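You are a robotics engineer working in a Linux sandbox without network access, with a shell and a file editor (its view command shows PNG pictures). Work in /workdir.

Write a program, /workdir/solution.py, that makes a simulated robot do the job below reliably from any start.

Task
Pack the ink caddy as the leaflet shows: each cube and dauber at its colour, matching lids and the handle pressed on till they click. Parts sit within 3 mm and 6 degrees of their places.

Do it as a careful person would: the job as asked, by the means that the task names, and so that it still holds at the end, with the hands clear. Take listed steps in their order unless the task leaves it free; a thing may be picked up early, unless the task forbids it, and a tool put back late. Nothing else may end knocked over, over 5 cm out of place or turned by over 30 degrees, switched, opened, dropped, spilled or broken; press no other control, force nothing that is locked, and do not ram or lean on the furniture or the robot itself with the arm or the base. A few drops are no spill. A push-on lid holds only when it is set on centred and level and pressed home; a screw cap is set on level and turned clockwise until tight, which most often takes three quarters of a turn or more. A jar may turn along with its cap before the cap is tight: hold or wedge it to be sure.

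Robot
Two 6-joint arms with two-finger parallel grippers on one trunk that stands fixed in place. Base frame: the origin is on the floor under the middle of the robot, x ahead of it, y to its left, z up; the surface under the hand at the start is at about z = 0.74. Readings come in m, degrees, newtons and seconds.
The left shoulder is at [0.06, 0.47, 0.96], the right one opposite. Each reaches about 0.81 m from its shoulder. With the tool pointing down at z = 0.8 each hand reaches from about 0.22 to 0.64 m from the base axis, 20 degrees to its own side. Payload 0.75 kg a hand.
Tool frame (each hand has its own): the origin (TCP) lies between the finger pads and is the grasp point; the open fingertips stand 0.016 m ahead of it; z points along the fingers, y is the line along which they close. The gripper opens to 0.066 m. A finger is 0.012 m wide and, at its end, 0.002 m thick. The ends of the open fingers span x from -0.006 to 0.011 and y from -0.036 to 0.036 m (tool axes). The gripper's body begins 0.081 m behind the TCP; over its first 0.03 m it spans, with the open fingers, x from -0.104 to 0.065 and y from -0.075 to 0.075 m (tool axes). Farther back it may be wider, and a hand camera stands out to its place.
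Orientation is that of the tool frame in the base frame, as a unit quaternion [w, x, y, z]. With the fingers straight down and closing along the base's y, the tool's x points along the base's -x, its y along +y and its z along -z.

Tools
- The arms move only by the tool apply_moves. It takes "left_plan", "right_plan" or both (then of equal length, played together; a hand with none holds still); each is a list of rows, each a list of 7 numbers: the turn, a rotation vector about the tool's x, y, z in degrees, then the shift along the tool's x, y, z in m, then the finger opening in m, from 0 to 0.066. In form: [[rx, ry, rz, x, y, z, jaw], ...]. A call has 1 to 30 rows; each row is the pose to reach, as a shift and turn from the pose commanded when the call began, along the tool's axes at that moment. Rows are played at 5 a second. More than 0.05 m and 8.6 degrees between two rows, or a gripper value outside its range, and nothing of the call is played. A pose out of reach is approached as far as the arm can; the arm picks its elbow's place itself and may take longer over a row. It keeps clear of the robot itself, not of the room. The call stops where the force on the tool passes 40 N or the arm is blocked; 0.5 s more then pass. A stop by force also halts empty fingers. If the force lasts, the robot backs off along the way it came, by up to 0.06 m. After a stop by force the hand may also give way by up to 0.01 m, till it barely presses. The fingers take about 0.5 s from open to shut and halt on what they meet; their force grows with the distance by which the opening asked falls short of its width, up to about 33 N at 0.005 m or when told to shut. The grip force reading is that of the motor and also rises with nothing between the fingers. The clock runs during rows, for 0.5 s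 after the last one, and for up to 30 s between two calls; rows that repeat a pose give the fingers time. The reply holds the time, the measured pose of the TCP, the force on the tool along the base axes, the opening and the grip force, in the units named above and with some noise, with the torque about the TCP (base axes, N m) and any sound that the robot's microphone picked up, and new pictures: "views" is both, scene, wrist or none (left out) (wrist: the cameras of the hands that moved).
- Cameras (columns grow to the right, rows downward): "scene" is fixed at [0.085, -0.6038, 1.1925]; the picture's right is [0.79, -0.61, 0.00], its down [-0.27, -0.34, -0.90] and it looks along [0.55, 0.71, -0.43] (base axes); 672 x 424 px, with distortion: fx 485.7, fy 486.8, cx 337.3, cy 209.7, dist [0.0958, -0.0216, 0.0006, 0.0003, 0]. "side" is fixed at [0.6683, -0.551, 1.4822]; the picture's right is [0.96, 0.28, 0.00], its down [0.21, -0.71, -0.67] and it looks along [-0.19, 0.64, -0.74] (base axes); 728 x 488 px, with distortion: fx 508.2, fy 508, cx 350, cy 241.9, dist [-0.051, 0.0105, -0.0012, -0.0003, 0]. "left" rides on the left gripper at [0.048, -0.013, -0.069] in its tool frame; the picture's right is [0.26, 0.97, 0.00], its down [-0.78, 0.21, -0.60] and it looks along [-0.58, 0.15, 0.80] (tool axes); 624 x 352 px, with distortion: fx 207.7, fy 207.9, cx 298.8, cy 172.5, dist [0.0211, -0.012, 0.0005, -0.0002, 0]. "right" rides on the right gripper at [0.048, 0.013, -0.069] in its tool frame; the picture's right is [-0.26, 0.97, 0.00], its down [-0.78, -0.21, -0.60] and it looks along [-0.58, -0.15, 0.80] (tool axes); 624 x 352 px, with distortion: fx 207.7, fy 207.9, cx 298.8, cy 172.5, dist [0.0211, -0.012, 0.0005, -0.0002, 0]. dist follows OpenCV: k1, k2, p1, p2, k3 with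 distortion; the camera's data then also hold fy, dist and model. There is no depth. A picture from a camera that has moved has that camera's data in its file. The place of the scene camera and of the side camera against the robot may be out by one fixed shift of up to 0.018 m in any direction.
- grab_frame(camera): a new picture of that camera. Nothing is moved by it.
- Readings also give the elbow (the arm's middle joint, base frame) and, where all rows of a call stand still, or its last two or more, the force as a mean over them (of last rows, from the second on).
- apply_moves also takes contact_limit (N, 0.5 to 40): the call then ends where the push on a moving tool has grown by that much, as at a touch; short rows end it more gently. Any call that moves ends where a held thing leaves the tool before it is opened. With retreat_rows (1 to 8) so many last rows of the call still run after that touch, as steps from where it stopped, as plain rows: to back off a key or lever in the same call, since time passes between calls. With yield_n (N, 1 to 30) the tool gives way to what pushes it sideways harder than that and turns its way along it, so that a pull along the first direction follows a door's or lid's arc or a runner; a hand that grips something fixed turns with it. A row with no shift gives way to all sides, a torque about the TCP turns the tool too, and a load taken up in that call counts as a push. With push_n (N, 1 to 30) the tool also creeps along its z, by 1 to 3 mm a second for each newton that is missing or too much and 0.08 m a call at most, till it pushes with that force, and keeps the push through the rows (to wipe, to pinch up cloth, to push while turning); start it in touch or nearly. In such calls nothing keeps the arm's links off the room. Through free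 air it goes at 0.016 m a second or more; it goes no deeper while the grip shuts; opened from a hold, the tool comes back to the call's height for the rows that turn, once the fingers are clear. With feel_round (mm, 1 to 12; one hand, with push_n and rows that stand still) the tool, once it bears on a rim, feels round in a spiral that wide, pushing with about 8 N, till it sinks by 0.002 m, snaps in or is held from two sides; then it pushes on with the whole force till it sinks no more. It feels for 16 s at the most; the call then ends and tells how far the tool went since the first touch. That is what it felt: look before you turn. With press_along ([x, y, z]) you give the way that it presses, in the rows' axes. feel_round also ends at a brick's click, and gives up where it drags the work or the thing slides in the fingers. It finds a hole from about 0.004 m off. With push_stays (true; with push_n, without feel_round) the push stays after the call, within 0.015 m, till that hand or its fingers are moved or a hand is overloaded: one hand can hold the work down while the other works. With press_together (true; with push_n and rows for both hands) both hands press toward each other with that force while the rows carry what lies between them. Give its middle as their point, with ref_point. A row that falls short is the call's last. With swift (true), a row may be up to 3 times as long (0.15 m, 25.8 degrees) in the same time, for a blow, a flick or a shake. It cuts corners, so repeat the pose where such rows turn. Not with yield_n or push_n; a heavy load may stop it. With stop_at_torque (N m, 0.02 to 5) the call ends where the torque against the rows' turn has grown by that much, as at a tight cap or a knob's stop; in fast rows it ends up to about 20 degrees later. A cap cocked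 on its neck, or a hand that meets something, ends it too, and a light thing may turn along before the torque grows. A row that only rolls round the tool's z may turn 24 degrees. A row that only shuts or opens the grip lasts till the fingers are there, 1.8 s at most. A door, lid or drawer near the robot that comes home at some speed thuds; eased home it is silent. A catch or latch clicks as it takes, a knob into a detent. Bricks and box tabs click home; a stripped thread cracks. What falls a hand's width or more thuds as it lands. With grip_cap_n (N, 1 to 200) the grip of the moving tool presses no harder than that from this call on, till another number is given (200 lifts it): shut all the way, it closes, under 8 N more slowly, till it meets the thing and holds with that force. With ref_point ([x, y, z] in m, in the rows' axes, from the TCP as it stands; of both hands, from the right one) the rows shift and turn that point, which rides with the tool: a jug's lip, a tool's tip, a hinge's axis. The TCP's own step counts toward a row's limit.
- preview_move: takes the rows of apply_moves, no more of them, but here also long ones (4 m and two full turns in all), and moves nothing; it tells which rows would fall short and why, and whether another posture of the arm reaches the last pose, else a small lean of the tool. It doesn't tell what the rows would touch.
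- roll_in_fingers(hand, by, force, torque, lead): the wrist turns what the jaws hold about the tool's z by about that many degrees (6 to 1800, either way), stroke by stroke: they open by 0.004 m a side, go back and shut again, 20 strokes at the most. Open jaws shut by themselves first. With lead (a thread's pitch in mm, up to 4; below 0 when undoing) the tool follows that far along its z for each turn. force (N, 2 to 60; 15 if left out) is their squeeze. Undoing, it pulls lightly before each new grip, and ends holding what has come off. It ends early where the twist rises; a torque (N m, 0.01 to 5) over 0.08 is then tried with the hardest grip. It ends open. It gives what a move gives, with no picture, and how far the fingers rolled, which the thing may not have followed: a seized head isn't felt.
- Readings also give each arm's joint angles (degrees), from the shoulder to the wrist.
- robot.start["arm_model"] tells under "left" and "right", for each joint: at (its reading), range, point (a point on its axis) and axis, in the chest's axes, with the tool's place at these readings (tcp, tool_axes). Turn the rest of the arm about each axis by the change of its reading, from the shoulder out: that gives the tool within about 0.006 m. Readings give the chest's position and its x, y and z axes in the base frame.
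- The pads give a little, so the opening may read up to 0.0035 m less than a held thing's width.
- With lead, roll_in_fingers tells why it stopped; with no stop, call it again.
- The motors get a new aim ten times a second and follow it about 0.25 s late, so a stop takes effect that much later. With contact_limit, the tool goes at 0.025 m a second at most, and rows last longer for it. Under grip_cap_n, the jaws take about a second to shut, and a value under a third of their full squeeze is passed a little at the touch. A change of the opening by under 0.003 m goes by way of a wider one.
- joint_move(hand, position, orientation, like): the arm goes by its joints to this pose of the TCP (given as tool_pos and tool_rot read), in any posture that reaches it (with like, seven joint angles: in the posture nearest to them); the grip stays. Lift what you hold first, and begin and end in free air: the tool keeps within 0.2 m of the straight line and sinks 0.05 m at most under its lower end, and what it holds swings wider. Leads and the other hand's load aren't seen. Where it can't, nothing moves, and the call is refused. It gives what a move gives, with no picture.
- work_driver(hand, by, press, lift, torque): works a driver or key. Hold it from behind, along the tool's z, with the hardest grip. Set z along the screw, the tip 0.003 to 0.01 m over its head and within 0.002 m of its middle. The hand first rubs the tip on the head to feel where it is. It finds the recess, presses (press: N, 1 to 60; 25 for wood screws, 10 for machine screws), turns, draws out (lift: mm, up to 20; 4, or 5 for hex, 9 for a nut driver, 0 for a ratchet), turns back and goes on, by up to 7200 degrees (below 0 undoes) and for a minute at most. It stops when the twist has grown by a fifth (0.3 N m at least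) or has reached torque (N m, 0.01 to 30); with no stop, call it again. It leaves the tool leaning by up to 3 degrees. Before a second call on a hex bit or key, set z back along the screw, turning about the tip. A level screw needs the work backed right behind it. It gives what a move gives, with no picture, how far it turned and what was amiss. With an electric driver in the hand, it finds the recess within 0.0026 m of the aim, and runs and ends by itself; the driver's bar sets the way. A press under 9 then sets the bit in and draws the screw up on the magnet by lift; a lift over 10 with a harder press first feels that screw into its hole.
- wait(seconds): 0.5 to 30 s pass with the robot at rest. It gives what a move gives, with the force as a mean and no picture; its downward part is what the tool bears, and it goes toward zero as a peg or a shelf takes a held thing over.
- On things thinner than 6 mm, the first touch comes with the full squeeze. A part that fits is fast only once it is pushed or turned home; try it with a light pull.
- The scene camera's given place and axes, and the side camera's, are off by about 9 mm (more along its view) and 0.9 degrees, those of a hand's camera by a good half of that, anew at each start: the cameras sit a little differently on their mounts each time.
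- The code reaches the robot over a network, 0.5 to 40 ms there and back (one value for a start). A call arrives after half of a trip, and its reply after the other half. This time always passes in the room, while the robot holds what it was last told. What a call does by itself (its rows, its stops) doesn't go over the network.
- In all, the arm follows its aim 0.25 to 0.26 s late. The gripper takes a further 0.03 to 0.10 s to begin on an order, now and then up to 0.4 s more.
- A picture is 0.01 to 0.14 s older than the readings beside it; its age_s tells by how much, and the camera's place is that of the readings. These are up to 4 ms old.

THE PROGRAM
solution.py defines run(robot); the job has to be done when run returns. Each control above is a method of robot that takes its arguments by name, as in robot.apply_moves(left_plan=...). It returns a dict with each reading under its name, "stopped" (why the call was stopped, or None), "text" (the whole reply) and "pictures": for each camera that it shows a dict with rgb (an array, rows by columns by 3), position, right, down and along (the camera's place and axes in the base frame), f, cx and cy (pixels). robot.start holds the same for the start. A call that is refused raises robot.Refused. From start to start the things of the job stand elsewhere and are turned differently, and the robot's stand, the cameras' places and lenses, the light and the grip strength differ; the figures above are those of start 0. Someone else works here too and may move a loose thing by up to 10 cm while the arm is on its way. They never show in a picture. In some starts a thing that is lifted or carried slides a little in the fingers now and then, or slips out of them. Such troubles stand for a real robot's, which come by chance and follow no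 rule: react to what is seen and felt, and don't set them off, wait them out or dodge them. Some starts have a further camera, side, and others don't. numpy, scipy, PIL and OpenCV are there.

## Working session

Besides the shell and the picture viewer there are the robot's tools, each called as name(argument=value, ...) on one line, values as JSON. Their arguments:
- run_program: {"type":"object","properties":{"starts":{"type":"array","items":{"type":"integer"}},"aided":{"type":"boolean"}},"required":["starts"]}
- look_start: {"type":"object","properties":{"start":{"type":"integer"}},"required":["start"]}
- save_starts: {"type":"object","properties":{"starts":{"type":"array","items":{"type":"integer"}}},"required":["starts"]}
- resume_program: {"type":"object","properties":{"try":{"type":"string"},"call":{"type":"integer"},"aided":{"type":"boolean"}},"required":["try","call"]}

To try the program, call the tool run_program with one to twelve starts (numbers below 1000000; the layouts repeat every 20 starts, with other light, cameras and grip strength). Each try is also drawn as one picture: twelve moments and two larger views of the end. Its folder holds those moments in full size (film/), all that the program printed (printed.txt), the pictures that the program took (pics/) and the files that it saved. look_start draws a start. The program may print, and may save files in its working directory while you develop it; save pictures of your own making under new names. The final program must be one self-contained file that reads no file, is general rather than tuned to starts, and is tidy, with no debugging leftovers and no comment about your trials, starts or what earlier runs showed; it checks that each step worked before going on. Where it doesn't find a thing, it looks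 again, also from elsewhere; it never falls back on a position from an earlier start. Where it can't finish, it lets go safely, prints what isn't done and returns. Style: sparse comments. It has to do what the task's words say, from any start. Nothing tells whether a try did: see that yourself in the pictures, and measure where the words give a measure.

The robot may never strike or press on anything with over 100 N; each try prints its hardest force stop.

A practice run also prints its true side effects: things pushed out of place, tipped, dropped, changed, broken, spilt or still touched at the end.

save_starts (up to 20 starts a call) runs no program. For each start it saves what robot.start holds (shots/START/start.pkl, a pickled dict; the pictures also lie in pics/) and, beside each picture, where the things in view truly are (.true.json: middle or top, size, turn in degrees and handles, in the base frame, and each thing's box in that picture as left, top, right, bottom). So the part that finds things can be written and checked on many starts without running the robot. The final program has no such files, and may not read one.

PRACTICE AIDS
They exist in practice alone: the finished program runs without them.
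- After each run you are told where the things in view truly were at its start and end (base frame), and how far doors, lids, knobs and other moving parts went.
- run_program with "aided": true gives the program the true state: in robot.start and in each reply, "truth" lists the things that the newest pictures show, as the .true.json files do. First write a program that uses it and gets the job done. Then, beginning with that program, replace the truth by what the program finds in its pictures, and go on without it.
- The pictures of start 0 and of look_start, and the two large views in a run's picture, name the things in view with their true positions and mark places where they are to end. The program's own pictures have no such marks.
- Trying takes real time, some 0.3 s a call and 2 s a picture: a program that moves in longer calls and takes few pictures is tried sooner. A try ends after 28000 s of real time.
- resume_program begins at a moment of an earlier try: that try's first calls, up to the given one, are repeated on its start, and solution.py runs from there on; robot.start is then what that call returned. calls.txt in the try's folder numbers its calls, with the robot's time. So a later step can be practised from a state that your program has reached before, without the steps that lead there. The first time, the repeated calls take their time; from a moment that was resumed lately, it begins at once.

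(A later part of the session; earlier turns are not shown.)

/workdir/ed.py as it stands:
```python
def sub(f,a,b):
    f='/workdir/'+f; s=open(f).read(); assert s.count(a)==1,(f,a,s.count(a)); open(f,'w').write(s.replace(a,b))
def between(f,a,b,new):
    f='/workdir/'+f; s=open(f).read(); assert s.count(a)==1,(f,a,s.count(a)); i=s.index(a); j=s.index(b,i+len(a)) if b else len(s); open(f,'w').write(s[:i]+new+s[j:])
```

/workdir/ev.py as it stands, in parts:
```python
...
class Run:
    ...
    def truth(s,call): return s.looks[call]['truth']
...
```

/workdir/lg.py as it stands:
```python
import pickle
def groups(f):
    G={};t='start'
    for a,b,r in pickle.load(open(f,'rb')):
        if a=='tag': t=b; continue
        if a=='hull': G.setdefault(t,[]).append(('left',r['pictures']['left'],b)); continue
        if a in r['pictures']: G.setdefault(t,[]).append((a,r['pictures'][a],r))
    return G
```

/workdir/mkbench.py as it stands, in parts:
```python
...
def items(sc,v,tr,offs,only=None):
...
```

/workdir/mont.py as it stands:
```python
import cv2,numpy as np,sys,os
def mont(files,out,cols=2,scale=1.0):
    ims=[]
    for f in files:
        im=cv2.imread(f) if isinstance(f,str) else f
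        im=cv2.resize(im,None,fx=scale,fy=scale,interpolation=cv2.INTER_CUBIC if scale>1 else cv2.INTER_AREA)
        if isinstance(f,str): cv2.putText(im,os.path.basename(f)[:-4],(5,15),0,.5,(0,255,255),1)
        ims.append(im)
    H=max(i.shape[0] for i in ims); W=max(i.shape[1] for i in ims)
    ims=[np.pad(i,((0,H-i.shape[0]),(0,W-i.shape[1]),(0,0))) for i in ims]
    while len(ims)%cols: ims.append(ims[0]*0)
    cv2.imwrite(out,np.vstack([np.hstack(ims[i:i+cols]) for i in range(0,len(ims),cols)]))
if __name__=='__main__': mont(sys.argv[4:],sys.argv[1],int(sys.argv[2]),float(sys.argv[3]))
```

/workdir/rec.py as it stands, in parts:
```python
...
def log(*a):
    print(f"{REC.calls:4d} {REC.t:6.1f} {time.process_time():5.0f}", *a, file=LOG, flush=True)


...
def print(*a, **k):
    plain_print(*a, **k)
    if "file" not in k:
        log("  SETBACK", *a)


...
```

View /workdir/runs/035_start83/film.png

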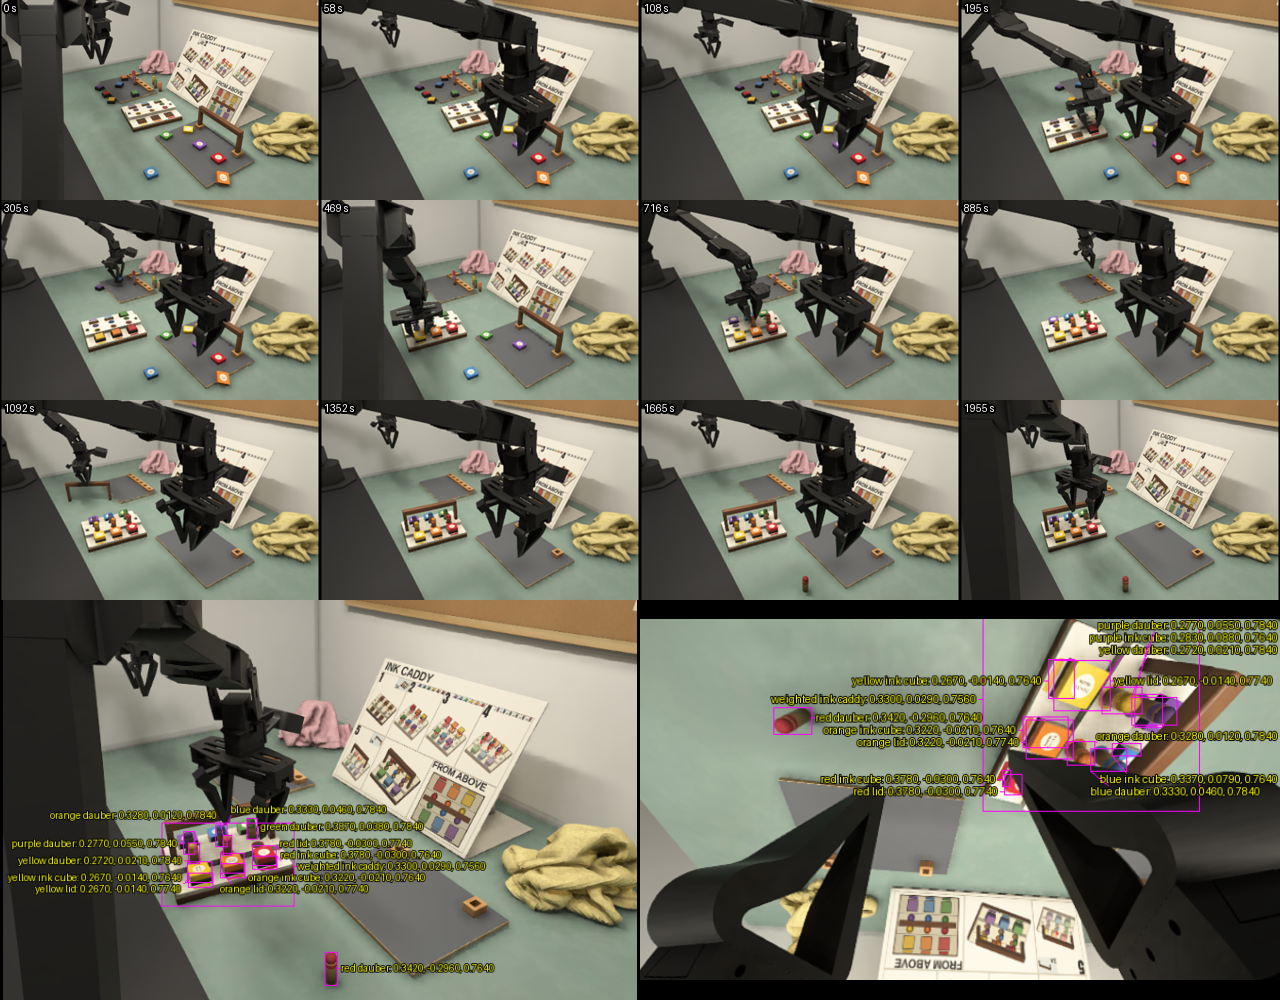

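```bash
cd /workdir && cat z3.py; cat ev.py; sed -n 290,317p runs/035_start83/log.txt | cut -c1-200; python z3.py 035_start83 530 531 549 564 618 620
```

```text
from ev import *
# z3.py folder calls... : whole views with the believed parts
r=Run(sys.argv[1]); ims=[]
for c in map(int,sys.argv[2:]):
    v=r.view(c); sc=r.scene(c)
    if os.environ.get('FOLLOW'): sc.follow_caddy(v)
    ims.append(label(draw(v,[(p.edges,p.pose) for p in sc.parts if p.pose is not None and not os.environ.get('RAW')],1.5,None,.8),f"{c} {r.looks[c]['by']}"))
cv2.imwrite('v/a.png',tile(ims,2))
# offline loader: Run("022_start20").view(call) -> View, .scene(call) -> Scene as it was
from dv import *
from PIL import Image
import os
class Run:
    def __init__(s,folder):
        s.folder=f'/workdir/runs/{folder}'; s.events=load(s.folder+'/events.pkl')
        s.looks={e['call']:e for e in s.events if e['kind']=='look'}
        grabs=[int(l.split()[0]) for l in open(s.folder+'/calls.txt') if 'grab_frame' in l]
        pics=sorted((f for f in glob.glob(s.folder+'/pics/*.png') if not os.path.basename(f).startswith('000')),key=lambda f:int(os.path.basename(f).split('_')[0]))
        s.pics={c:f[:-4] for c,f in zip(grabs[::-1],pics[::-1])}
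    def cal(s,e):
        c=Calibration(); c.__dict__.update(e['state']['cal']); return c
    def view(s,call,cal=None):
        e=s.looks[call]; base=s.pics[call]; assert base.endswith(e['hand'])
        j=json.load(open(base+'.json')); j['rgb']=np.array(Image.open(base+'.png').convert('RGB'))
        v=View(j,e['hand'],e['q'],e['opening']); c=cal or s.cal(e); c.place(v); hide_fingers(v,c.mounts[v.hand]); v.call=call; return v
    def scene(s,call):
        st=next(e for e in s.events if e['call']>=call)['state']; sc=Scene(); sc.caddy,sc.leaflet=st['caddy'],st['leaflet']
        for h in SIDE: sc.mats[h].pose=st['mats'][h]
        for p,d in zip(sc.parts,st['parts']): p.__dict__.update(d)
        for p in sc.parts:
            if p.marking is None and p.place is not None: p.marking=CADDY_BOXES[0] if p is sc.handle else block(17,38,20,39,p.place[0,3]*1e3,41*np.sign(p.place[1,3]))
        return sc
    def truth(s,call): return s.looks[call]['truth']
def part_of(sc,name): return next(p for p in sc.parts if str(p)==name)
def tile(ims,cols):
    h=max(i.shape[0] for i in ims); w=max(i.shape[1] for i in ims); rows=-(-len(ims)//cols); out=np.zeros((rows*h,cols*w,3),np.uint8)
    for k,i in enumerate(ims): out[k//cols*h:k//cols*h+i.shape[0],k%cols*w:k%cols*w+i.shape[1]]=i
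    return out
def label(im,t): cv2.putText(im,str(t),(3,14),0,.5,(0,255,255),1,cv2.LINE_AA); return im
 477  857.8    48     close 0.61 [0.2 0.1 0.5][-0.1 -0.1 -0. ] err [ 5.9 -5.2  0.2] tilt 0/0
 479  860.7    48     work miss [ 1.3  1.6 -0.5] [0.5, -0.5, 2.4]
 480  861.9    48     gripped 0.0147
 483  869.2    49     held 0.78 [ 0.4  0.1 -1.7][ 0.9 -1.1 -0.1]
 484  870.9    49     settled [-0.1  0.5  2.2]
 485  873.1    49     work [-1.  -1.   5.6][0.1 0.3 0. ] [-0.8, 1.7, 2.9]
 486  874.8    49     work [-0.3 -0.9  0.9][ 0.2  0.3 -0. ] [0.6, 0.9, 10.9]
 490  879.7    49     seatfit blue dauber 0.72 [ 0.  -0.1  0. ][ 0.5 -0.1  0. ]
 490  879.7    49     packed blue dauber err [ 1.7 -4.6  0. ] tilt 0/0
 490  879.7    49 advance purple dauber 1 caddy [331.3  24.6]
 490  879.7    49   move purple dauber left pitch 15.0 open 29 from [575.2 315.5 772.7] tilt 0 lean 15 PACK lean 15
 492  885.3    49     update  [-0.9  0.2 -0.4][ 0.  -0.1  0. ] err [ 6.4 -8.1 -0.7] tilt 0/0 []
 494  887.0    49     close 0.57 [ 0.4  0.3 -0.1][0. 0. 0.] err [ 6.9 -7.9 -0.8] tilt 0/0
 496  889.7    49     work miss [-0.  -0.1 -0.1] [-6.3, 1.7, 1.4]
 497  890.8    49     gripped 0.0149
 500  899.1    50     held 0.78 [ 0.6  0.2 -1.3][ 0.6 -0.5 -0.2]
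 504  903.8    50     settled [-0.5 -0.2 -0.2]
 505  905.7    50     work [ 0.2 -0.4  6. ][-0.3 -0.1  0. ] [1.1, -2.1, 2.4]
 506  907.5    50     work [-0.4 -0.3 -0.1][-0.3 -0.   0.2] [0.7, 0.0, 10.5]
 510  911.5    50     seatfit purple dauber 0.70 [-0.6  0.2  0.2][ 0.2 -0.1  0. ]
 510  911.5    50     packed purple dauber err [ 2.4 -4.9  0. ] tilt 0/0
 510  911.5    50 inspect
 512  916.6    50     not seated yellow lid None
 512  916.6    50     seatfit purple dauber 0.00 [-0.1  0.8 -0.2][ 0.4 -0.2 -0. ]
 512  916.6    50     not seated purple dauber False
 514  920.4    50     not seated yellow lid None
 517  932.5    50   doubts []
 517  932.5    50 advance handle 1 caddy [331.6  25.5]Traceback (most recent call last):
  File "/workdir/z3.py", line 5, in <module>
    v=r.view(c); sc=r.scene(c)
  File "/workdir/ev.py", line 15, in view
    e=s.looks[call]; base=s.pics[call]; assert base.endswith(e['hand'])
                          ~~~~~~^^^^^^
KeyError: 530
```

```bash
cd /workdir && python - <<'E'
from ev import *
r=Run('035_start83')
print([(c,e['hand'],e['by']) for c,e in r.looks.items() if 510<=c<=660])
E
RAW=1 python z3.py 035_start83 514 531 549 564 618 620
```

```text
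[(510, 'left', 'transfer'), (512, 'left', 'behold'), (514, 'left', 'behold'), (517, 'right', 'behold'), (519, 'right', 'pick'), (521, 'right', 'pick'), (530, 'left', 'hover'), (531, 'right', 'hover'), (548, 'left', 'press'), (562, 'left', 'behold'), (564, 'left', 'behold'), (567, 'left', 'pick'), (569, 'left', 'pick'), (575, 'left', 'put_down'), (582, 'left', 'pick'), (584, 'left', 'pick'), (591, 'left', 'put_down'), (598, 'left', 'pick'), (600, 'left', 'pick'), (607, 'right', 'hover'), (608, 'left', 'hover'), (618, 'left', 'behold'), (620, 'left', 'behold'), (623, 'right', 'behold'), (625, 'right', 'behold'), (627, 'right', 'behold'), (630, 'left', 'behold'), (633, 'right', 'behold'), (636, 'left', 'behold'), (638, 'left', 'behold'), (640, 'left', 'behold'), (642, 'left', 'behold'), (644, 'left', 'behold'), (646, 'left', 'behold'), (648, 'left', 'behold'), (650, 'left', 'behold'), (652, 'left', 'behold'), (654, 'left', 'behold'), (656, 'left', 'behold'), (658, 'left', 'behold'), (660, 'left', 'behold')]Traceback (most recent call last):
  File "/workdir/z3.py", line 5, in <module>
    v=r.view(c); sc=r.scene(c)
  File "/workdir/ev.py", line 15, in view
    e=s.looks[call]; base=s.pics[call]; assert base.endswith(e['hand'])
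                          ~~~~~~^^^^^^
KeyError: 514
```

```bash
cd /workdir && ls runs/035_start83/pics | wc -l; ls runs/035_start83/pics | tail -5; ls runs/035_start83/pics | head; grep -c grab_frame runs/035_start83/calls.txt; sed -n 508,522p runs/035_start83/calls.txt | cut -c1-100; tail -3 runs/035_start83/calls.txt | cut -c1-100
```

```text
518
995_left.png
997_left.json
997_left.png
999_left.json
999_left.png
000_left.json
000_left.png
000_right.json
000_right.png
000_scene.json
000_scene.png
000_side.json
000_side.png
004_left.json
004_left.png
255
508 905.7 s apply_moves
509 907.5 s apply_moves
510 908.6 s apply_moves
511 909.8 s apply_moves
512 911.5 s apply_moves
513 911.6 s grab_frame
514 916.6 s apply_moves
515 916.6 s grab_frame
516 920.4 s apply_moves
517 920.5 s grab_frame
518 926.1 s apply_moves
519 932.5 s apply_moves
520 932.5 s grab_frame
521 937.7 s apply_moves
522 937.8 s grab_frame
951 1945.9 s grab_frame
952 1950.8 s apply_moves
953 1955.3 s apply_moves
```

```bash
cd /workdir && python - <<'E'
from ed import *
sub('ev.py',"s.pics={c:f[:-4] for c,f in zip(grabs[::-1],pics[::-1])}","s.pics={c:f[:-4] for c,f in zip(sorted(s.looks)[::-1],pics[::-1])}")
E
RAW=1 python z3.py 035_start83 514 531 548 564 618 620
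```

```text
(no output)
```

View /workdir/v/a.png

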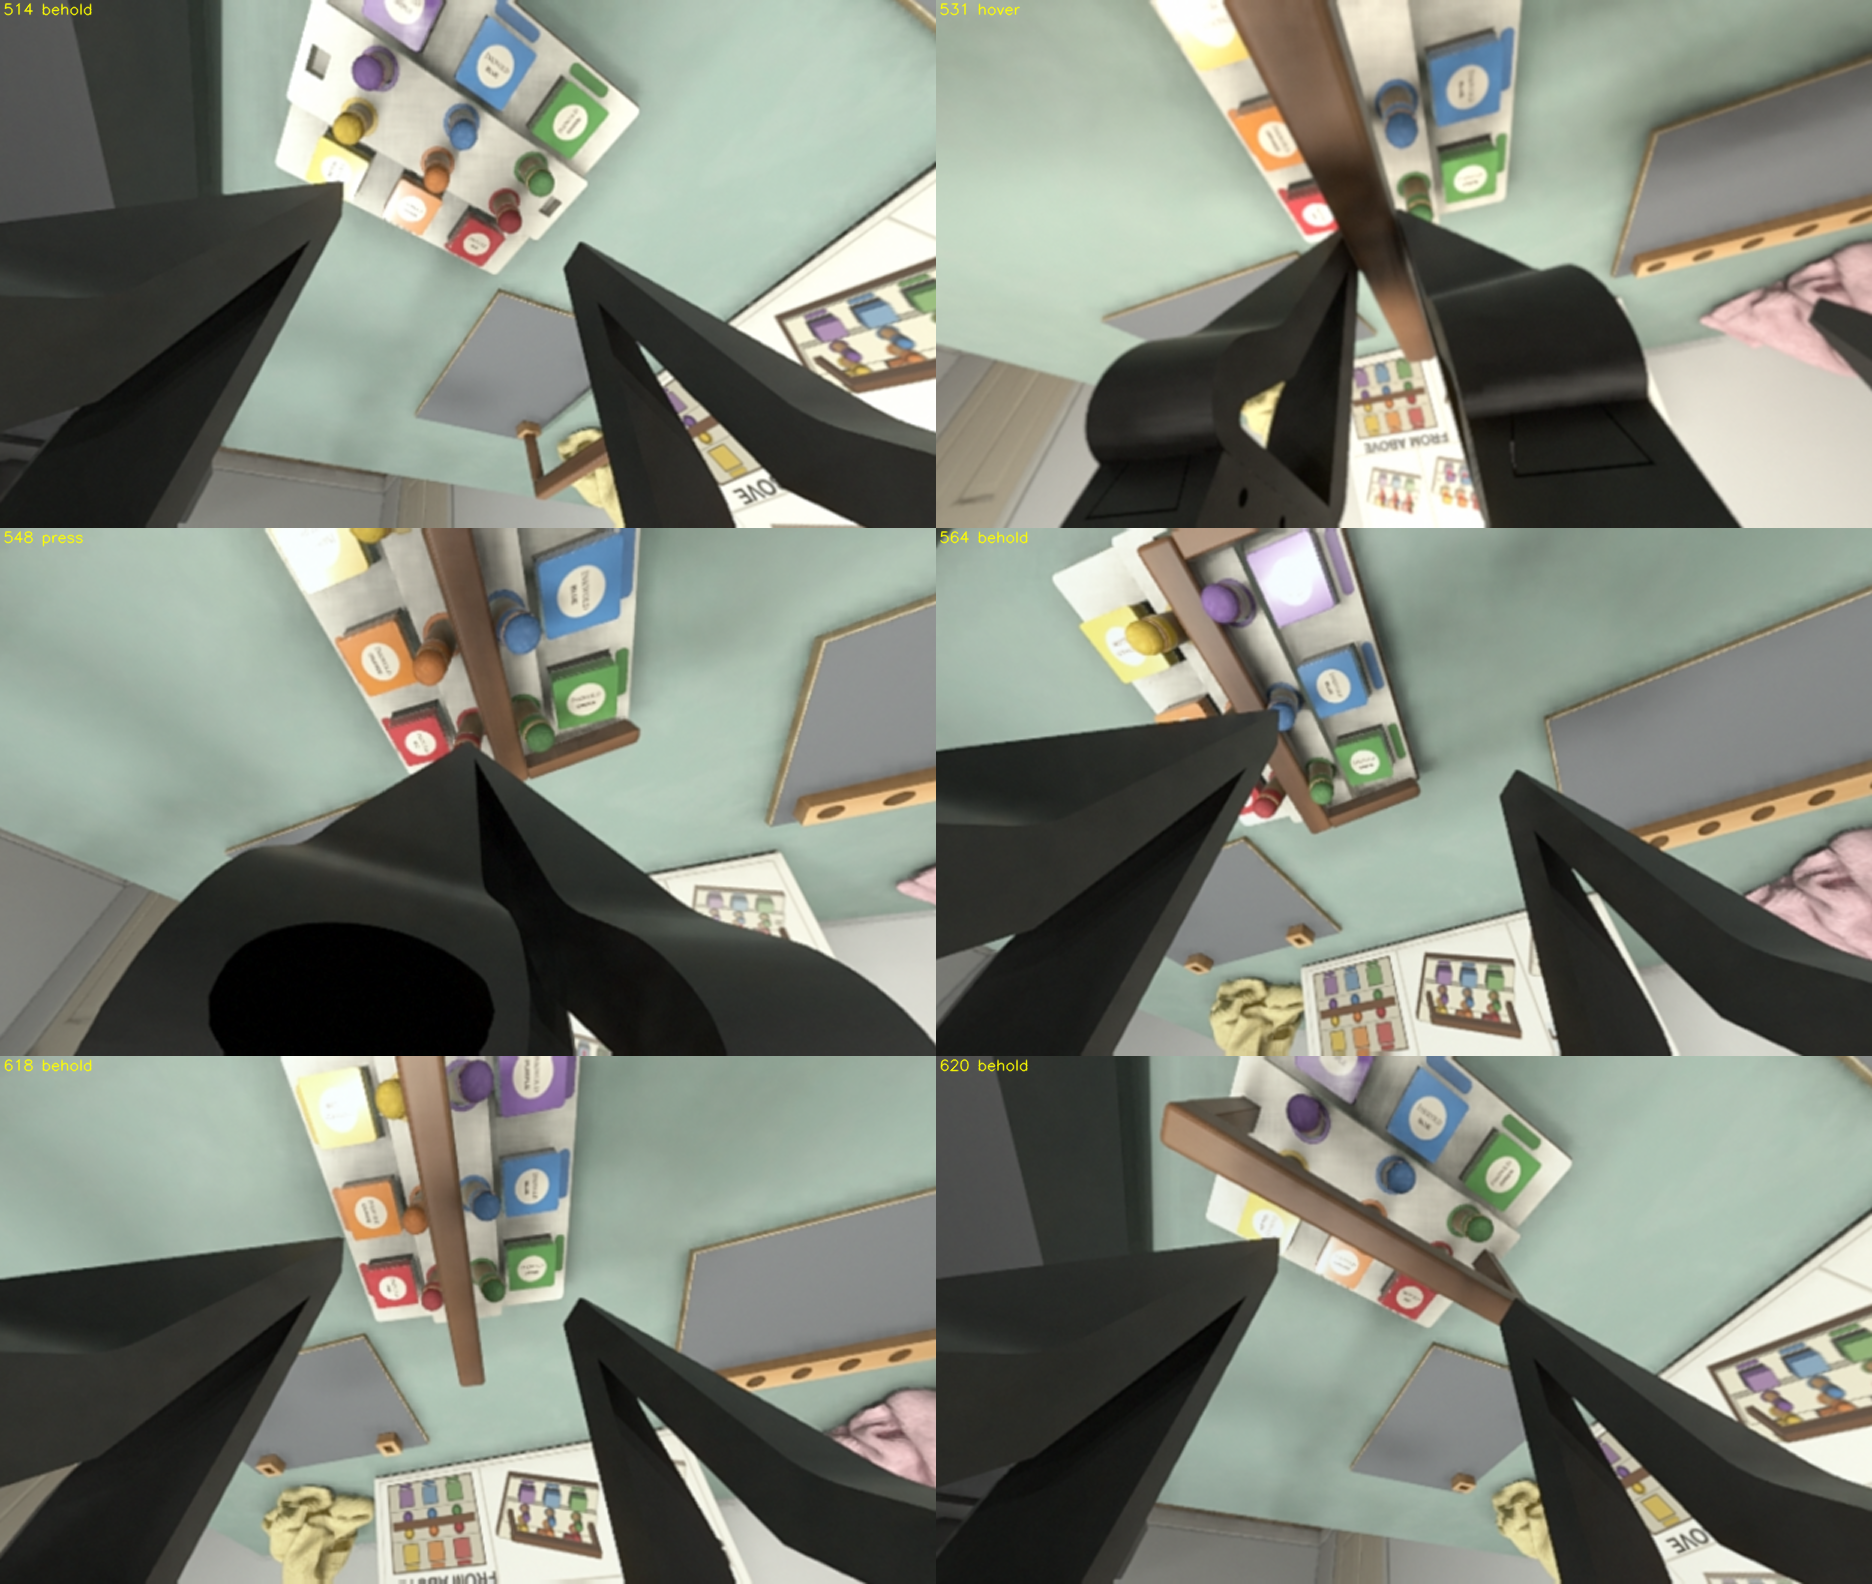

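```bash
cd /workdir && cat dv.py | head -60; python - <<'E'
from ev import *
r=Run('035_start83')
for c in (514,564,620):
    print(c,[(k,t['tilt'],t['centre']) for k,t in r.truth(c).items() if 'dauber' in k])
print(r.truth(531).keys())
E
```

```text
import glob,pickle,time,sys,json
exec(''.join(open(f).read() for f in sorted(glob.glob('/workdir/src/*.py'))))
from mont import mont
from lg import groups
np.set_printoptions(precision=2,suppress=True,linewidth=170)
def toolpose(r,h):
    w,x,y,z=r[h+'_tool_rot']; return frame(Rotation.from_quat([x,y,z,w]).as_matrix(),r[h+'_tool_pos'])
def mkview(h,pic,r):
    T=toolpose(r,h); v=View(pic,h,inverse(h,T),r[h+'_width']); v.tool=T; v.pose=T@nominal_mount(h); v.hand=h; return v
def darkmask(v):
    d=(v.rgb.max(2)<62).astype(np.uint8); d=cv2.morphologyEx(d,cv2.MORPH_OPEN,np.ones((5,5)))
    n,l=cv2.connectedComponents(d); m=np.isin(l,[k for k in np.unique(l[-3:]) if k]); v.free*=1-cv2.dilate(m.astype(np.uint8),np.ones((7,7)))
def draw(v,items,scale=2,crop=None,gamma=1):
    im=cv2.resize((255*(np.clip(v.rgb,0,255)/255)**gamma).astype(np.uint8)[:,:,::-1],None,fx=scale,fy=scale,interpolation=cv2.INTER_CUBIC)
    for model,T in items:
        e=model(apply(inv(T),v.pose[:3,3]))
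        if not len(e): continue
        seen,n,found,st=match_edges(v,inv(v.pose)@T,e,2); at=v.project(apply(T,e[:,:3]))
        for p,s,f,k in zip(at,seen,found,st):
            c=(255,0,255) if not s else (0,255,0) if k>0 and norm(f-p)<.8 else (0,0,255)
            if abs(p).max()<2000: cv2.circle(im,tuple((((p+.5)*scale-.5)*16).astype(int)),16,c,-1,cv2.LINE_AA,4)
    if crop is not None: im=im[max(0,int(crop[0]*scale)):int(crop[1]*scale),max(0,int(crop[2]*scale)):int(crop[3]*scale)]
    return im.copy()
def calibrate(fingers,groups_,verbose=True):
    C=Calibration()
    for g in fingers: C.add_fingers(g[0],fit_fingers(mkview(*g),g[0]))
    for grp in groups_:
      cad=None
      for g in grp:
        v=mkview(*g); C.place(v); hide_fingers(v,C.mounts[v.hand]); t=time.time()
        f=Fit(None) if cad is None else fit_pose([v],caddy_edges,cad,spread(3,10),(10,8,6,4,3,2,2))
        if f.share<.7:
            f=seek_caddy(v)
            if cad is not None and abs(wrap(yaw_of(f.pose)-yaw_of(cad)))>1.5: f=fit_pose([v],caddy_edges,f.pose@frame(rz(np.pi)),spread(4,15),(2,2))
        if f.share<.7 or f.count<50: print('skip',f.share); continue
        if cad is None: C.add_place(f.pose)
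        else:
            if verbose: print(v.hand,'pred err',twist_of(inv(cad)@f.pose)*[57,57,57,1e3,1e3,1e3],round(f.share,2),round(f.count),end=' ')
        cad=C.add_sighting(v,f)
        if verbose: print(cad[:2,3]*1e3,deg(C.offsets[v.hand]),round(time.time()-t,2))
    return C,cad
def loadview(f):
    d,Ts=pickle.load(open(f,'rb')); v=View.__new__(View); v.__dict__.update(d); return v,Ts
def load(f):
    out=[]
    with open(f,'rb') as h:
        while True:
            try: out.append(pickle.load(h))
            except EOFError: return out
def show(T): return f"{T[:3,3]*1e3} {deg(turn_of(T[:3,:3]))}"
def around(v,p,r=45):
    x,y=v.project(np.array([p]))[0]; return (y-r,y+r,x-r,x+r)
514 [('red dauber', 0, [0.383, 0.007, 0.784]), ('orange dauber', 0, [0.328, 0.015, 0.784]), ('yellow dauber', 0, [0.273, 0.023, 0.784]), ('green dauber', 0, [0.387, 0.037, 0.784]), ('blue dauber', 0, [0.332, 0.044, 0.784]), ('purple dauber', 0, [0.276, 0.053, 0.784])]
564 [('red dauber', 10, [0.383, 0.003, 0.784]), ('orange dauber', 11, [0.328, 0.011, 0.785]), ('yellow dauber', 11, [0.272, 0.019, 0.785]), ('green dauber', 11, [0.388, 0.039, 0.785]), ('blue dauber', 11, [0.333, 0.047, 0.785]), ('purple dauber', 11, [0.276, 0.055, 0.785])]
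620 [('red dauber', 10, [0.382, 0.003, 0.784]), ('orange dauber', 9, [0.328, 0.012, 0.784]), ('yellow dauber', 7, [0.272, 0.021, 0.784]), ('green dauber', 10, [0.387, 0.038, 0.784]), ('blue dauber', 10, [0.333, 0.047, 0.784]), ('purple dauber', 10, [0.277, 0.055, 0.784])]
dict_keys(['weighted caddy', 'red cube', 'red dauber', 'orange cube', 'orange dauber', 'yellow cube', 'yellow dauber', 'green cube', 'green dauber', 'blue cube', 'blue dauber', 'purple cube', 'purple dauber', 'red lid', 'orange lid', 'yellow lid'])
```

```bash
cd /workdir && for s in 81 85; do echo == $s; grep -n "INJECT\|SETBACK\|HEARD pop\|packed .* cube" runs/035_start$s/log.txt | cut -c1-150; done; awk '/advance orange cube 1/{f=1} /advance yellow cube 1/{f=0} f' runs/035_start81/log.txt | cut -c1-200
```

```text
== 81
52:  99  198.8    24     packed red cube err [ 3.8 -3.2  0. ] tilt 0/0
64: 120  233.1    25     packed orange cube err [ 3.9 -6.8 -3. ] tilt 0/13
71: 128  242.6    25 INJECT yellow cube row 5 ['advance', 'transfer', 'pick', 'slide', 'play', 'send']
73: 129  247.2    25   SETBACK yellow cube, it has slipped out of the fingers
87: 158  292.2    26     packed yellow cube err [ 3.4 -3.5  0. ] tilt 0/0
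99: 178  324.1    27     packed green cube err [ 3.7 -4.   0. ] tilt 0/0
111: 195  353.0    28     packed blue cube err [ 3.5 -3.4  0. ] tilt 0/0
123: 214  384.6    29     packed purple cube err [ 4.3 -3.1  0. ] tilt 0/0
193: 325  565.1    32 INJECT purple lid row 12 ['transfer', 'insert', 'hover', 'travel', 'play', 'send']
195: 326  571.2    32   SETBACK purple lid, it has slipped out of the fingers
223: 369  645.2    36   SETBACK red dauber, the fingers don't get round it
289: 486  833.0    45 INJECT blue dauber row 28 ['transfer', 'insert', 'hover', 'travel', 'play', 'send']
291: 487  842.1    45   SETBACK blue dauber, it has slipped out of the fingers
350: 592 1055.8    53 INJECT handle row 1 ['transfer', 'insert', 'hover', 'travel', 'play', 'send']
352: 593 1059.5    53   SETBACK handle, it has slipped out of the fingers
405: 626 1126.8    74   SETBACK handle, it doesn't sit in the fingers as it should
411: 642 1163.4    76   SETBACK handle, things are not as they were last seen
413: 646 1169.0    77   SETBACK handle, no way to take it
453: 684 1258.7    81   SETBACK The caddy is packed.
== 85
53: 102  201.0    22     packed red cube err [-5.5  3.1  0. ] tilt 0/0
65: 119  230.8    23     packed orange cube err [-5.4  3.   0. ] tilt 0/0
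77: 136  257.0    24     packed yellow cube err [-3.7  2.8  0. ] tilt 0/0
89: 155  285.8    25     packed green cube err [-4.6  2.4  0. ] tilt 0/0
101: 172  314.9    26     packed blue cube err [-4.1  1.9  0. ] tilt 0/0
109: 184  336.4    27 INJECT purple cube row 3 ['transfer', 'insert', 'settle', 'slide', 'play', 'send']
111: 185  340.8    27   SETBACK purple cube, it has slipped out of the fingers
119: 201  371.7    28     packed purple cube err [-7.6  1.4 -3. ] tilt 0/13
168: 272  483.4    31 INJECT green lid row 3 ['transfer', 'insert', 'work', 'play', 'send']
170: 273  487.4    31   SETBACK green lid, the right arm was stopped: injected drop
197: 323  571.9    34   SETBACK green lid, it isn't firmly in its place
227: 378  649.0    36   SETBACK green lid, it isn't firmly in its place
257: 438  729.6    38   SETBACK green lid, it isn't firmly in its place
282: 480  797.8    39   SETBACK purple lid, it has turned in the fingers
326: 564  928.7    43   SETBACK green lid, it isn't firmly in its place
361: 623 1011.4    44   SETBACK green lid, it isn't firmly in its place
391: 677 1087.7    46   SETBACK green lid, it isn't firmly in its place
405: 702 1122.2    47    HEARD pop STOP None
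505: 857 1386.2    54 INJECT blue dauber row 8 ['transfer', 'insert', 'hover', 'travel', 'play', 'send']
507: 858 1391.2    54   SETBACK blue dauber, it has slipped out of the fingers
592: 951 1550.3    61   SETBACK   ~~~~~~^^^^^^^^^^^^
  99  198.8    24 advance orange cube 1 caddy [337.6   8.2]
  99  198.8    24   move orange cube left pitch 15.0 open 46 from [536.2 411.7 761. ] tilt 0 lean 15 PACK lean 15
 101  205.1    24     update  [ 0.4  2.8 -0.1][ 0.  -0.1  0.5] err [ 3.4 -1.6  1.9] tilt 0/0 []
 103  206.8    24     close 0.89 [0.4 0.2 0.5][0.1 0.  0.3] err [ 3.6 -1.2  2.4] tilt 0/0
 105  209.3    24     work miss [ 1.1  0.4 -1.1] [-5.6, 0.7, 2.0]
 106  210.5    24     gripped 0.0319
 110  220.3    25     held 0.81 [0.8 0.1 2.4][ 0.2 -0.6 -0.3]
 114  224.4    25     settled [-2.7  2.3 -2.9]
 115  225.9    25     work [0.8 0.6 4.3][ 4.5 -4.8  0.1] [-5.6, 8.4, 8.3]
 116  229.1    25     work [-2.4 -0.2  2.4][-0.5  0.1 -0.2] [-4.7, 7.9, 12.8]
 120  233.1    25     seatfit orange cube 0.66 [ 0.  -0.6  1.7][0.4 0.4 0.8]
 120  233.1    25     packed orange cube err [ 3.9 -6.8 -3. ] tilt 0/13
```

```bash
cd /workdir && ls runs | cut -c1-3 | uniq -c | tail -12; cat > st1.py <<'E'
import glob,re,numpy as np,sys
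np.set_printoptions(precision=1,suppress=True,linewidth=200)
num=lambda s:[float(x) for x in re.findall(r'-?\d+\.?\d*',s)]
rows={k:[] for k in ('cube','lid','dauber','handle')}
for f in sorted(sum([glob.glob(f'runs/{r}_*/log.txt') for r in sys.argv[1:]],[])):
    cur=None
    for l in open(f):
        w=l.split()
        if len(w)<4: continue
        if w[3]=='move': cur=dict(kind=w[5] if w[4]!='handle' else 'handle',f=f.split('/')[1],name=w[4],works=[],settled=[],hand='left' if ' left ' in l else 'right',call=w[0],seat=[])
        if cur is None: continue
        if w[3]=='settled': cur['settled'].append(num(l[l.index('['):])[:3])
        if w[3]=='work' and w[4]!='miss': cur['works'].append(num(l[l.index('['):])[:3])
        if w[3]=='seatfit': cur['seat'].append(l[l.index('seatfit')+8:].strip())
        if w[3]=='packed':
            cur['tilt']=int(l.split('/')[-1]) if 'tilt' in l else -1
            if cur['works']: rows[cur['kind']].append(cur)
            cur=None
for k,R in rows.items():
    S=np.array([r['settled'][0] for r in R]); W=np.array([r['works'][-1] for r in R])
    print(k,len(R),'settle xy pct',np.percentile(np.hypot(*S[:,:2].T),[50,90,97,99,100]),'z',np.percentile(S[:,2],[0,3,50,97,100]),'final xy',np.percentile(np.hypot(*W[:,:2].T),[50,90,97,99,100]),'z',np.percentile(W[:,2],[0,3,50,90,97,99,100]),'retries',sum(len(r['settled'])>1 for r in R))
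    for r in R:
        if r['tilt']>1 or np.hypot(*r['settled'][0][:2])>2.2 or len(r['settled'])>1 or k=='cube' and r['works'][-1][2]>1.5 or k=='handle' and len(r['works'])>3: print('   ',r['f'],r['call'],r['name'],r['hand'],'tilt',r['tilt'],r['settled'],r['works'][:8],r['seat'][:1])
E
python st1.py 028 033 035
```

```text
      8 024
     12 025
     12 026
     12 027
     12 028
      1 029
      1 030
      1 031
      1 032
     12 033
     12 034
     12 035
cube 212 settle xy pct [0.5 1.5 2.1 2.3 3.6] z [-4.2 -2.1  0.3  2.4  3.9] final xy [1.9 2.9 3.3 3.6 4.2] z [-1.6 -1.  -0.1  0.6  1.   1.7  2.4] retries 0
    028_start43 75 red left tilt 0 [[-0.5, -2.2, 2.4]] [[0.1, -0.2, 2.1], [-2.9, -1.7, -0.1]] ['red cube 0.86 [ 0.3 -0.7 -0.2][ 0.4  0.7 -0.9]']
    028_start46 106 orange left tilt 0 [[2.2, -0.7, 1.8]] [[0.6, -0.3, 2.1], [-1.1, -1.1, -0.2]] ['orange cube 0.95 [-0.6 -0.2  0.5][-0.8  0.6 -0.5]']
    033_start61 179 green left tilt 0 [[-0.2, -0.3, 3.6]] [[1.2, 0.4, 3.9], [-0.8, -0.3, 2.0]] ['green cube 0.81 [ 0.5 -1.3 -0.3][-0.2  0.4 -0.2]']
    033_start66 137 green left tilt 0 [[-0.1, -2.3, 1.9]] [[-0.3, 0.9, 3.1], [-2.3, -0.6, 0.2]] ['green cube 0.73 [-0.3 -0.3 -0.1][0.  0.6 0.1]']
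    033_start69 106 red left tilt 0 [[-1.7, 1.3, -1.1]] [[0.1, -0.7, 6.0], [-1.3, 0.5, 1.7]] ['red cube 0.70 [0.3 0.6 0.7][-0.6 -0.   0.7]']
    033_start70 116 orange left tilt 0 [[-0.6, 3.6, -4.2]] [[1.6, -0.1, 2.6], [0.4, -0.1, 0.1]] ['orange cube 0.93 [0.4 0.1 0.2][ 0.1  0.5 -0.2]']
    033_start73 116 yellow left tilt 0 [[2.2, -0.6, 2.4]] [[2.6, -0.1, 5.1], [-0.8, 1.5, -0.3]] ['yellow cube 0.73 [-0.4 -0.2  0.4][0.3 1.1 0.5]']
    035_start81 99 orange left tilt 13 [[-2.7, 2.3, -2.9]] [[0.8, 0.6, 4.3], [-2.4, -0.2, 2.4]] ['orange cube 0.66 [ 0.  -0.6  1.7][0.4 0.4 0.8]']
lid 202 settle xy pct [0.5 1.5 2.2 2.2 3. ] z [-4.6 -2.2 -0.2  2.6  6.2] final xy [0.7 1.2 1.4 1.6 1.8] z [-1.3 -1.1 -0.3  0.2  0.6  1.3  2.6] retries 13
    028_start41 275 yellow right tilt 0 [[0.3, -0.2, 0.3], [0.5, 0.2, 0.4]] [[0.1, 0.6, 0.6], [-0.0, 0.3, -0.2], [-0.1, 0.3, -0.3], [-0.4, 0.5, -0.4], [-0.4, 0.5, -0.4], [-0.6, 0.6, -0.5]] []
    028_start41 321 blue right tilt -1 [[-1.3, -0.1, -0.2], [-0.2, 0.5, -0.3]] [[-0.7, -0.0, -0.2], [-0.7, -0.1, -0.3]] []
    028_start42 310 purple right tilt -1 [[0.7, 0.4, 0.6], [0.4, 1.2, 1.1], [-0.2, 0.4, 0.3], [-0.4, 0.3, -0.0]] [[0.1, 0.3, 1.4], [0.5, 0.6, 1.2], [0.6, 0.6, 1.0], [0.9, 3.2, 7.1], [1.3, 3.4, 6.8], [1.4, 3.5, 6.8], [-0.4, 0.6, 1.3], [-0.2, 0.6, 1.2]] []
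    028_start43 253 green right tilt -1 [[0.5, 2.7, 6.2]] [[0.9, 0.5, -0.5], [0.3, 0.6, -0.6]] []
    028_start59 300 purple right tilt -1 [[-0.2, 0.0, -0.8], [0.1, 0.0, -0.5]] [[0.6, 0.4, 1.1], [0.2, 0.7, -0.4], [0.1, 0.9, -0.7], [0.8, 1.3, 1.0], [0.3, 1.1, 0.5]] []
    033_start60 248 green right tilt 0 [[0.3, 0.2, 0.8], [0.5, -0.1, -0.0]] [[1.1, -0.2, 0.9], [1.0, -0.2, 0.6], [0.5, -0.4, 0.3], [0.0, -0.3, 1.0], [0.1, -0.0, 0.5], [0.1, -0.0, 0.5]] []
    033_start61 318 blue right tilt -1 [[2.1, 2.2, 5.4]] [[-0.5, 0.9, 0.6], [-0.6, 0.6, -0.3]] []
    033_start68 237 yellow right tilt 0 [[0.0, -0.2, -0.7], [-0.5, 0.5, -1.9]] [[0.4, 0.3, 0.4], [-0.1, 0.5, -0.2], [-0.4, 0.6, -0.3], [-0.3, 0.5, -0.5], [-0.6, 0.6, -0.3], [-1.0, 0.5, -0.5]] []
    033_start70 278 yellow right tilt 0 [[-0.1, -0.1, 1.1], [-0.3, 0.3, 1.9]] [[0.9, 0.1, 0.3], [1.2, 0.3, -0.4]] []
    033_start70 308 green right tilt -1 [[0.4, -2.2, -0.9]] [[-0.6, 0.4, 0.9], [-0.6, -0.0, -0.7]] []
    033_start70 348 purple right tilt -1 [[0.8, 1.5, -2.1], [-0.4, -0.5, 0.7]] [[0.2, -0.4, -0.1], [0.3, -0.5, -0.4], [-0.0, -0.9, -0.5], [-1.0, -0.6, -0.1], [-1.0, -0.8, -0.3]] []
    035_start74 367 purple right tilt -1 [[0.6, -0.1, 0.7], [0.2, -0.6, -0.9], [0.1, -0.4, -0.3]] [[0.5, 0.5, 1.3], [0.5, 0.4, 1.2], [0.5, 0.4, 1.0], [0.4, 0.3, 1.2], [0.5, 0.4, 0.9], [0.5, 0.4, 0.8]] []
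    035_start76 250 orange right tilt 0 [[1.0, -0.6, 2.8], [0.3, -0.2, 0.2]] [[2.1, 3.0, 5.1], [1.5, 2.7, 2.9], [1.1, 2.3, 1.6], [-0.8, -0.7, 0.4], [-0.7, -0.7, -0.7]] []
    035_start76 344 blue right tilt -1 [[0.4, 2.2, 0.4]] [[-0.7, 0.1, 0.9], [-0.8, 0.1, 0.1]] []
    035_start77 299 red left tilt 0 [[-0.1, 0.2, 0.4], [-0.1, -0.2, -0.6]] [[0.8, -0.9, 0.6], [0.8, -1.0, -0.6], [0.8, -1.0, -0.8], [0.9, -0.6, 0.7], [0.7, -0.3, -0.3]] []
    035_start79 247 orange right tilt 0 [[-0.7, -1.9, -2.1], [0.1, -0.6, 1.3]] [[0.1, 0.8, 0.9], [0.0, 1.0, 0.3]] []
    035_start80 257 red right tilt 0 [[-1.8, 1.3, 0.2]] [[-0.6, -0.1, -0.0], [-0.1, -0.2, -0.1]] []
    035_start81 239 orange right tilt 12 [[-0.7, -0.5, -0.0]] [[0.8, 0.5, 1.8], [0.3, 0.3, 1.3]] []
    035_start81 279 green right tilt -1 [[-1.2, -1.9, -3.3]] [[0.0, -0.4, -0.4], [0.1, -0.2, -0.5]] []
    035_start81 334 purple right tilt -1 [[0.5, -0.1, -0.2], [-0.1, 0.2, -0.0]] [[0.2, 0.8, 0.9], [-0.4, 0.4, -0.3], [-0.7, 0.4, -0.5], [0.1, 0.7, 0.8], [-0.2, 0.6, -0.4], [-0.4, 0.8, -0.6]] []
dauber 198 settle xy pct [0.4 1.2 1.7 2.4 2.9] z [-3.6 -2.5 -0.2  1.9  2.6] final xy [0.8 1.3 1.6 2.1 2.3] z [-2.2 -1.6 -0.3  0.7  2.1  2.3  2.4] retries 8
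    028_start43 356 yellow left tilt 0 [[0.4, -0.5, 1.2], [0.5, 0.3, 2.1]] [[-0.7, 0.0, 10.6], [1.1, -0.7, 6.7], [0.5, -0.2, -1.1]] ['yellow dauber 0.64 [ 0.4 -0.2 -0.6][ 0.2 -0.6 -0. ]']
    028_start46 372 green left tilt 0 [[0.0, -0.3, 1.1], [-0.3, -0.5, 0.4]] [[0.9, -0.1, 11.0], [0.8, 0.6, 7.2], [-0.9, 0.7, 0.1]] ['green dauber 0.60 [-0.5 -0.1  0.3][ 0.1 -0.1 -0. ]']
    028_start53 380 orange left tilt 0 [[-0.3, 0.1, -1.2], [0.6, 0.1, 2.0]] [[0.7, -1.9, 9.9], [5.0, -1.7, 8.9], [1.2, -1.0, 6.6], [1.6, -1.1, -0.1]] ['orange dauber 0.70 [-0.2 -0.9 -0.6][ 0.6 -0.4  0. ]']
    028_start53 460 green left tilt 0 [[0.5, 2.8, -2.7]] [[0.0, -0.4, 7.0], [0.1, 0.1, -0.5]] ['green dauber 0.70 [ 0.3  0.4 -0.1][ 0.   0.3 -0. ]']
    028_start59 477 blue left tilt 0 [[0.1, 0.2, -0.8], [1.6, -0.1, 1.2]] [[-0.1, -1.0, 10.1], [0.3, -0.7, 9.5], [0.3, 0.1, 0.1]] ['blue dauber 0.81 [0.1 0.1 0. ][ 0.3 -0.5 -0. ]']
    033_start66 310 red left tilt 0 [[-2.3, 0.7, -0.6]] [[0.7, 0.8, 7.4], [0.8, 0.9, -0.4]] ['red dauber 0.81 [ 0.2 -0.3  0. ][-0.   0.5  0. ]']
    033_start67 383 orange left tilt 0 [[0.0, -0.5, 0.3], [-0.1, 0.3, -0.1], [-0.2, 0.0, -0.2], [-0.2, -1.7, -0.3]] [[0.4, -0.3, 8.5], [-0.4, 0.2, 2.9], [-0.4, -0.3, 6.1], [0.5, -0.6, 2.8], [1.0, -0.7, 12.0], [0.0, 0.3, 9.7], [-0.2, 0.2, 2.3]] ['orange dauber 0.70 [ 0.2 -0.6 -0.8][-0.2  0.4  0. ]']
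    033_start69 479 purple left tilt 0 [[0.6, -0.4, -1.6], [0.3, 0.1, -0.3], [-0.6, 0.1, 0.9]] [[0.4, -0.9, 9.2], [3.4, -0.7, 7.9], [-0.5, -0.1, 9.7], [3.3, -1.2, 8.3], [0.3, 1.3, 6.6], [0.6, 1.0, 0.4]] ['purple dauber 0.72 [-0.9  0.3  0.1][-0.4  0.1 -0. ]']
    035_start74 541 purple left tilt 0 [[-0.2, 0.3, -0.1], [0.2, 0.5, 0.3], [0.0, 0.3, -0.4], [0.2, 0.5, -0.9]] [[-0.2, -0.8, 7.6], [-0.2, -0.1, 2.5], [-0.4, -0.7, 6.9], [-0.0, -0.9, 3.4], [0.1, -1.6, 12.9], [-0.5, 0.7, 5.6], [0.6, -1.1, 2.4]] ['purple dauber 0.69 [ 0.6 -0.1  0. ][-0.1 -0.2 -0. ]']
    035_start79 504 green left tilt 0 [[-2.3, -1.8, 0.4]] [[1.0, -0.2, 7.8], [1.0, -0.0, 0.1]] ['green dauber 0.62 [ 0.1  0.5 -0.2][-0.3  0.1 -0. ]']
    035_start81 430 yellow left tilt 0 [[-0.1, -0.9, 0.6], [0.0, -0.4, 1.0]] [[-1.4, -0.3, 10.1], [0.1, -0.4, 10.0], [0.3, -0.3, 0.5]] ['yellow dauber 0.56 [-0.3 -0.9 -0.1][ 0.4 -0.1 -0. ]']
handle 31 settle xy pct [0.5 1.2 1.6 2.9 3.6] z [-2.7 -2.2 -0.2  2.7  5.4] final xy [0.7 1.4 2.2 2.7 2.9] z [-3.  -2.7 -1.3  0.6  0.9  1.   1. ] retries 3
    028_start41 529 handle right tilt -1 [[0.3, 1.1, 0.9], [0.5, 0.2, 1.1]] [[-3.8, -0.3, 10.6], [-1.0, -1.1, 6.2], [0.3, -0.9, 0.9]] []
    028_start43 554 handle right tilt -1 [[-0.1, 0.3, 0.5]] [[-2.9, -1.1, 8.0], [-4.9, 0.7, 4.3], [-4.7, 0.5, 4.2], [-4.9, 0.1, 4.0], [0.4, -0.3, -2.7]] []
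    033_start70 547 handle right tilt -1 [[0.2, 1.2, -1.2], [0.3, -0.6, -1.2]] [[-0.6, 2.4, 10.0], [-1.3, 1.0, 8.2], [-0.7, 0.4, -1.9]] []
    033_start73 476 handle right tilt -1 [[0.5, 0.3, 0.2], [0.2, 0.5, -0.3], [-0.5, -1.0, -1.4]] [[-1.2, 2.4, 9.4], [4.1, 3.3, 4.9], [5.1, 5.0, 3.3], [-1.2, 2.1, 9.7], [-0.0, -0.7, 9.0], [0.2, 0.1, 8.2], [-0.2, 1.7, 5.2], [-5.0, 7.7, -5.1]] []
    035_start79 629 handle right tilt -1 [[2.6, 2.5, 5.4]] [[-1.8, 1.3, 4.7], [0.1, 0.0, -1.0]] []
```

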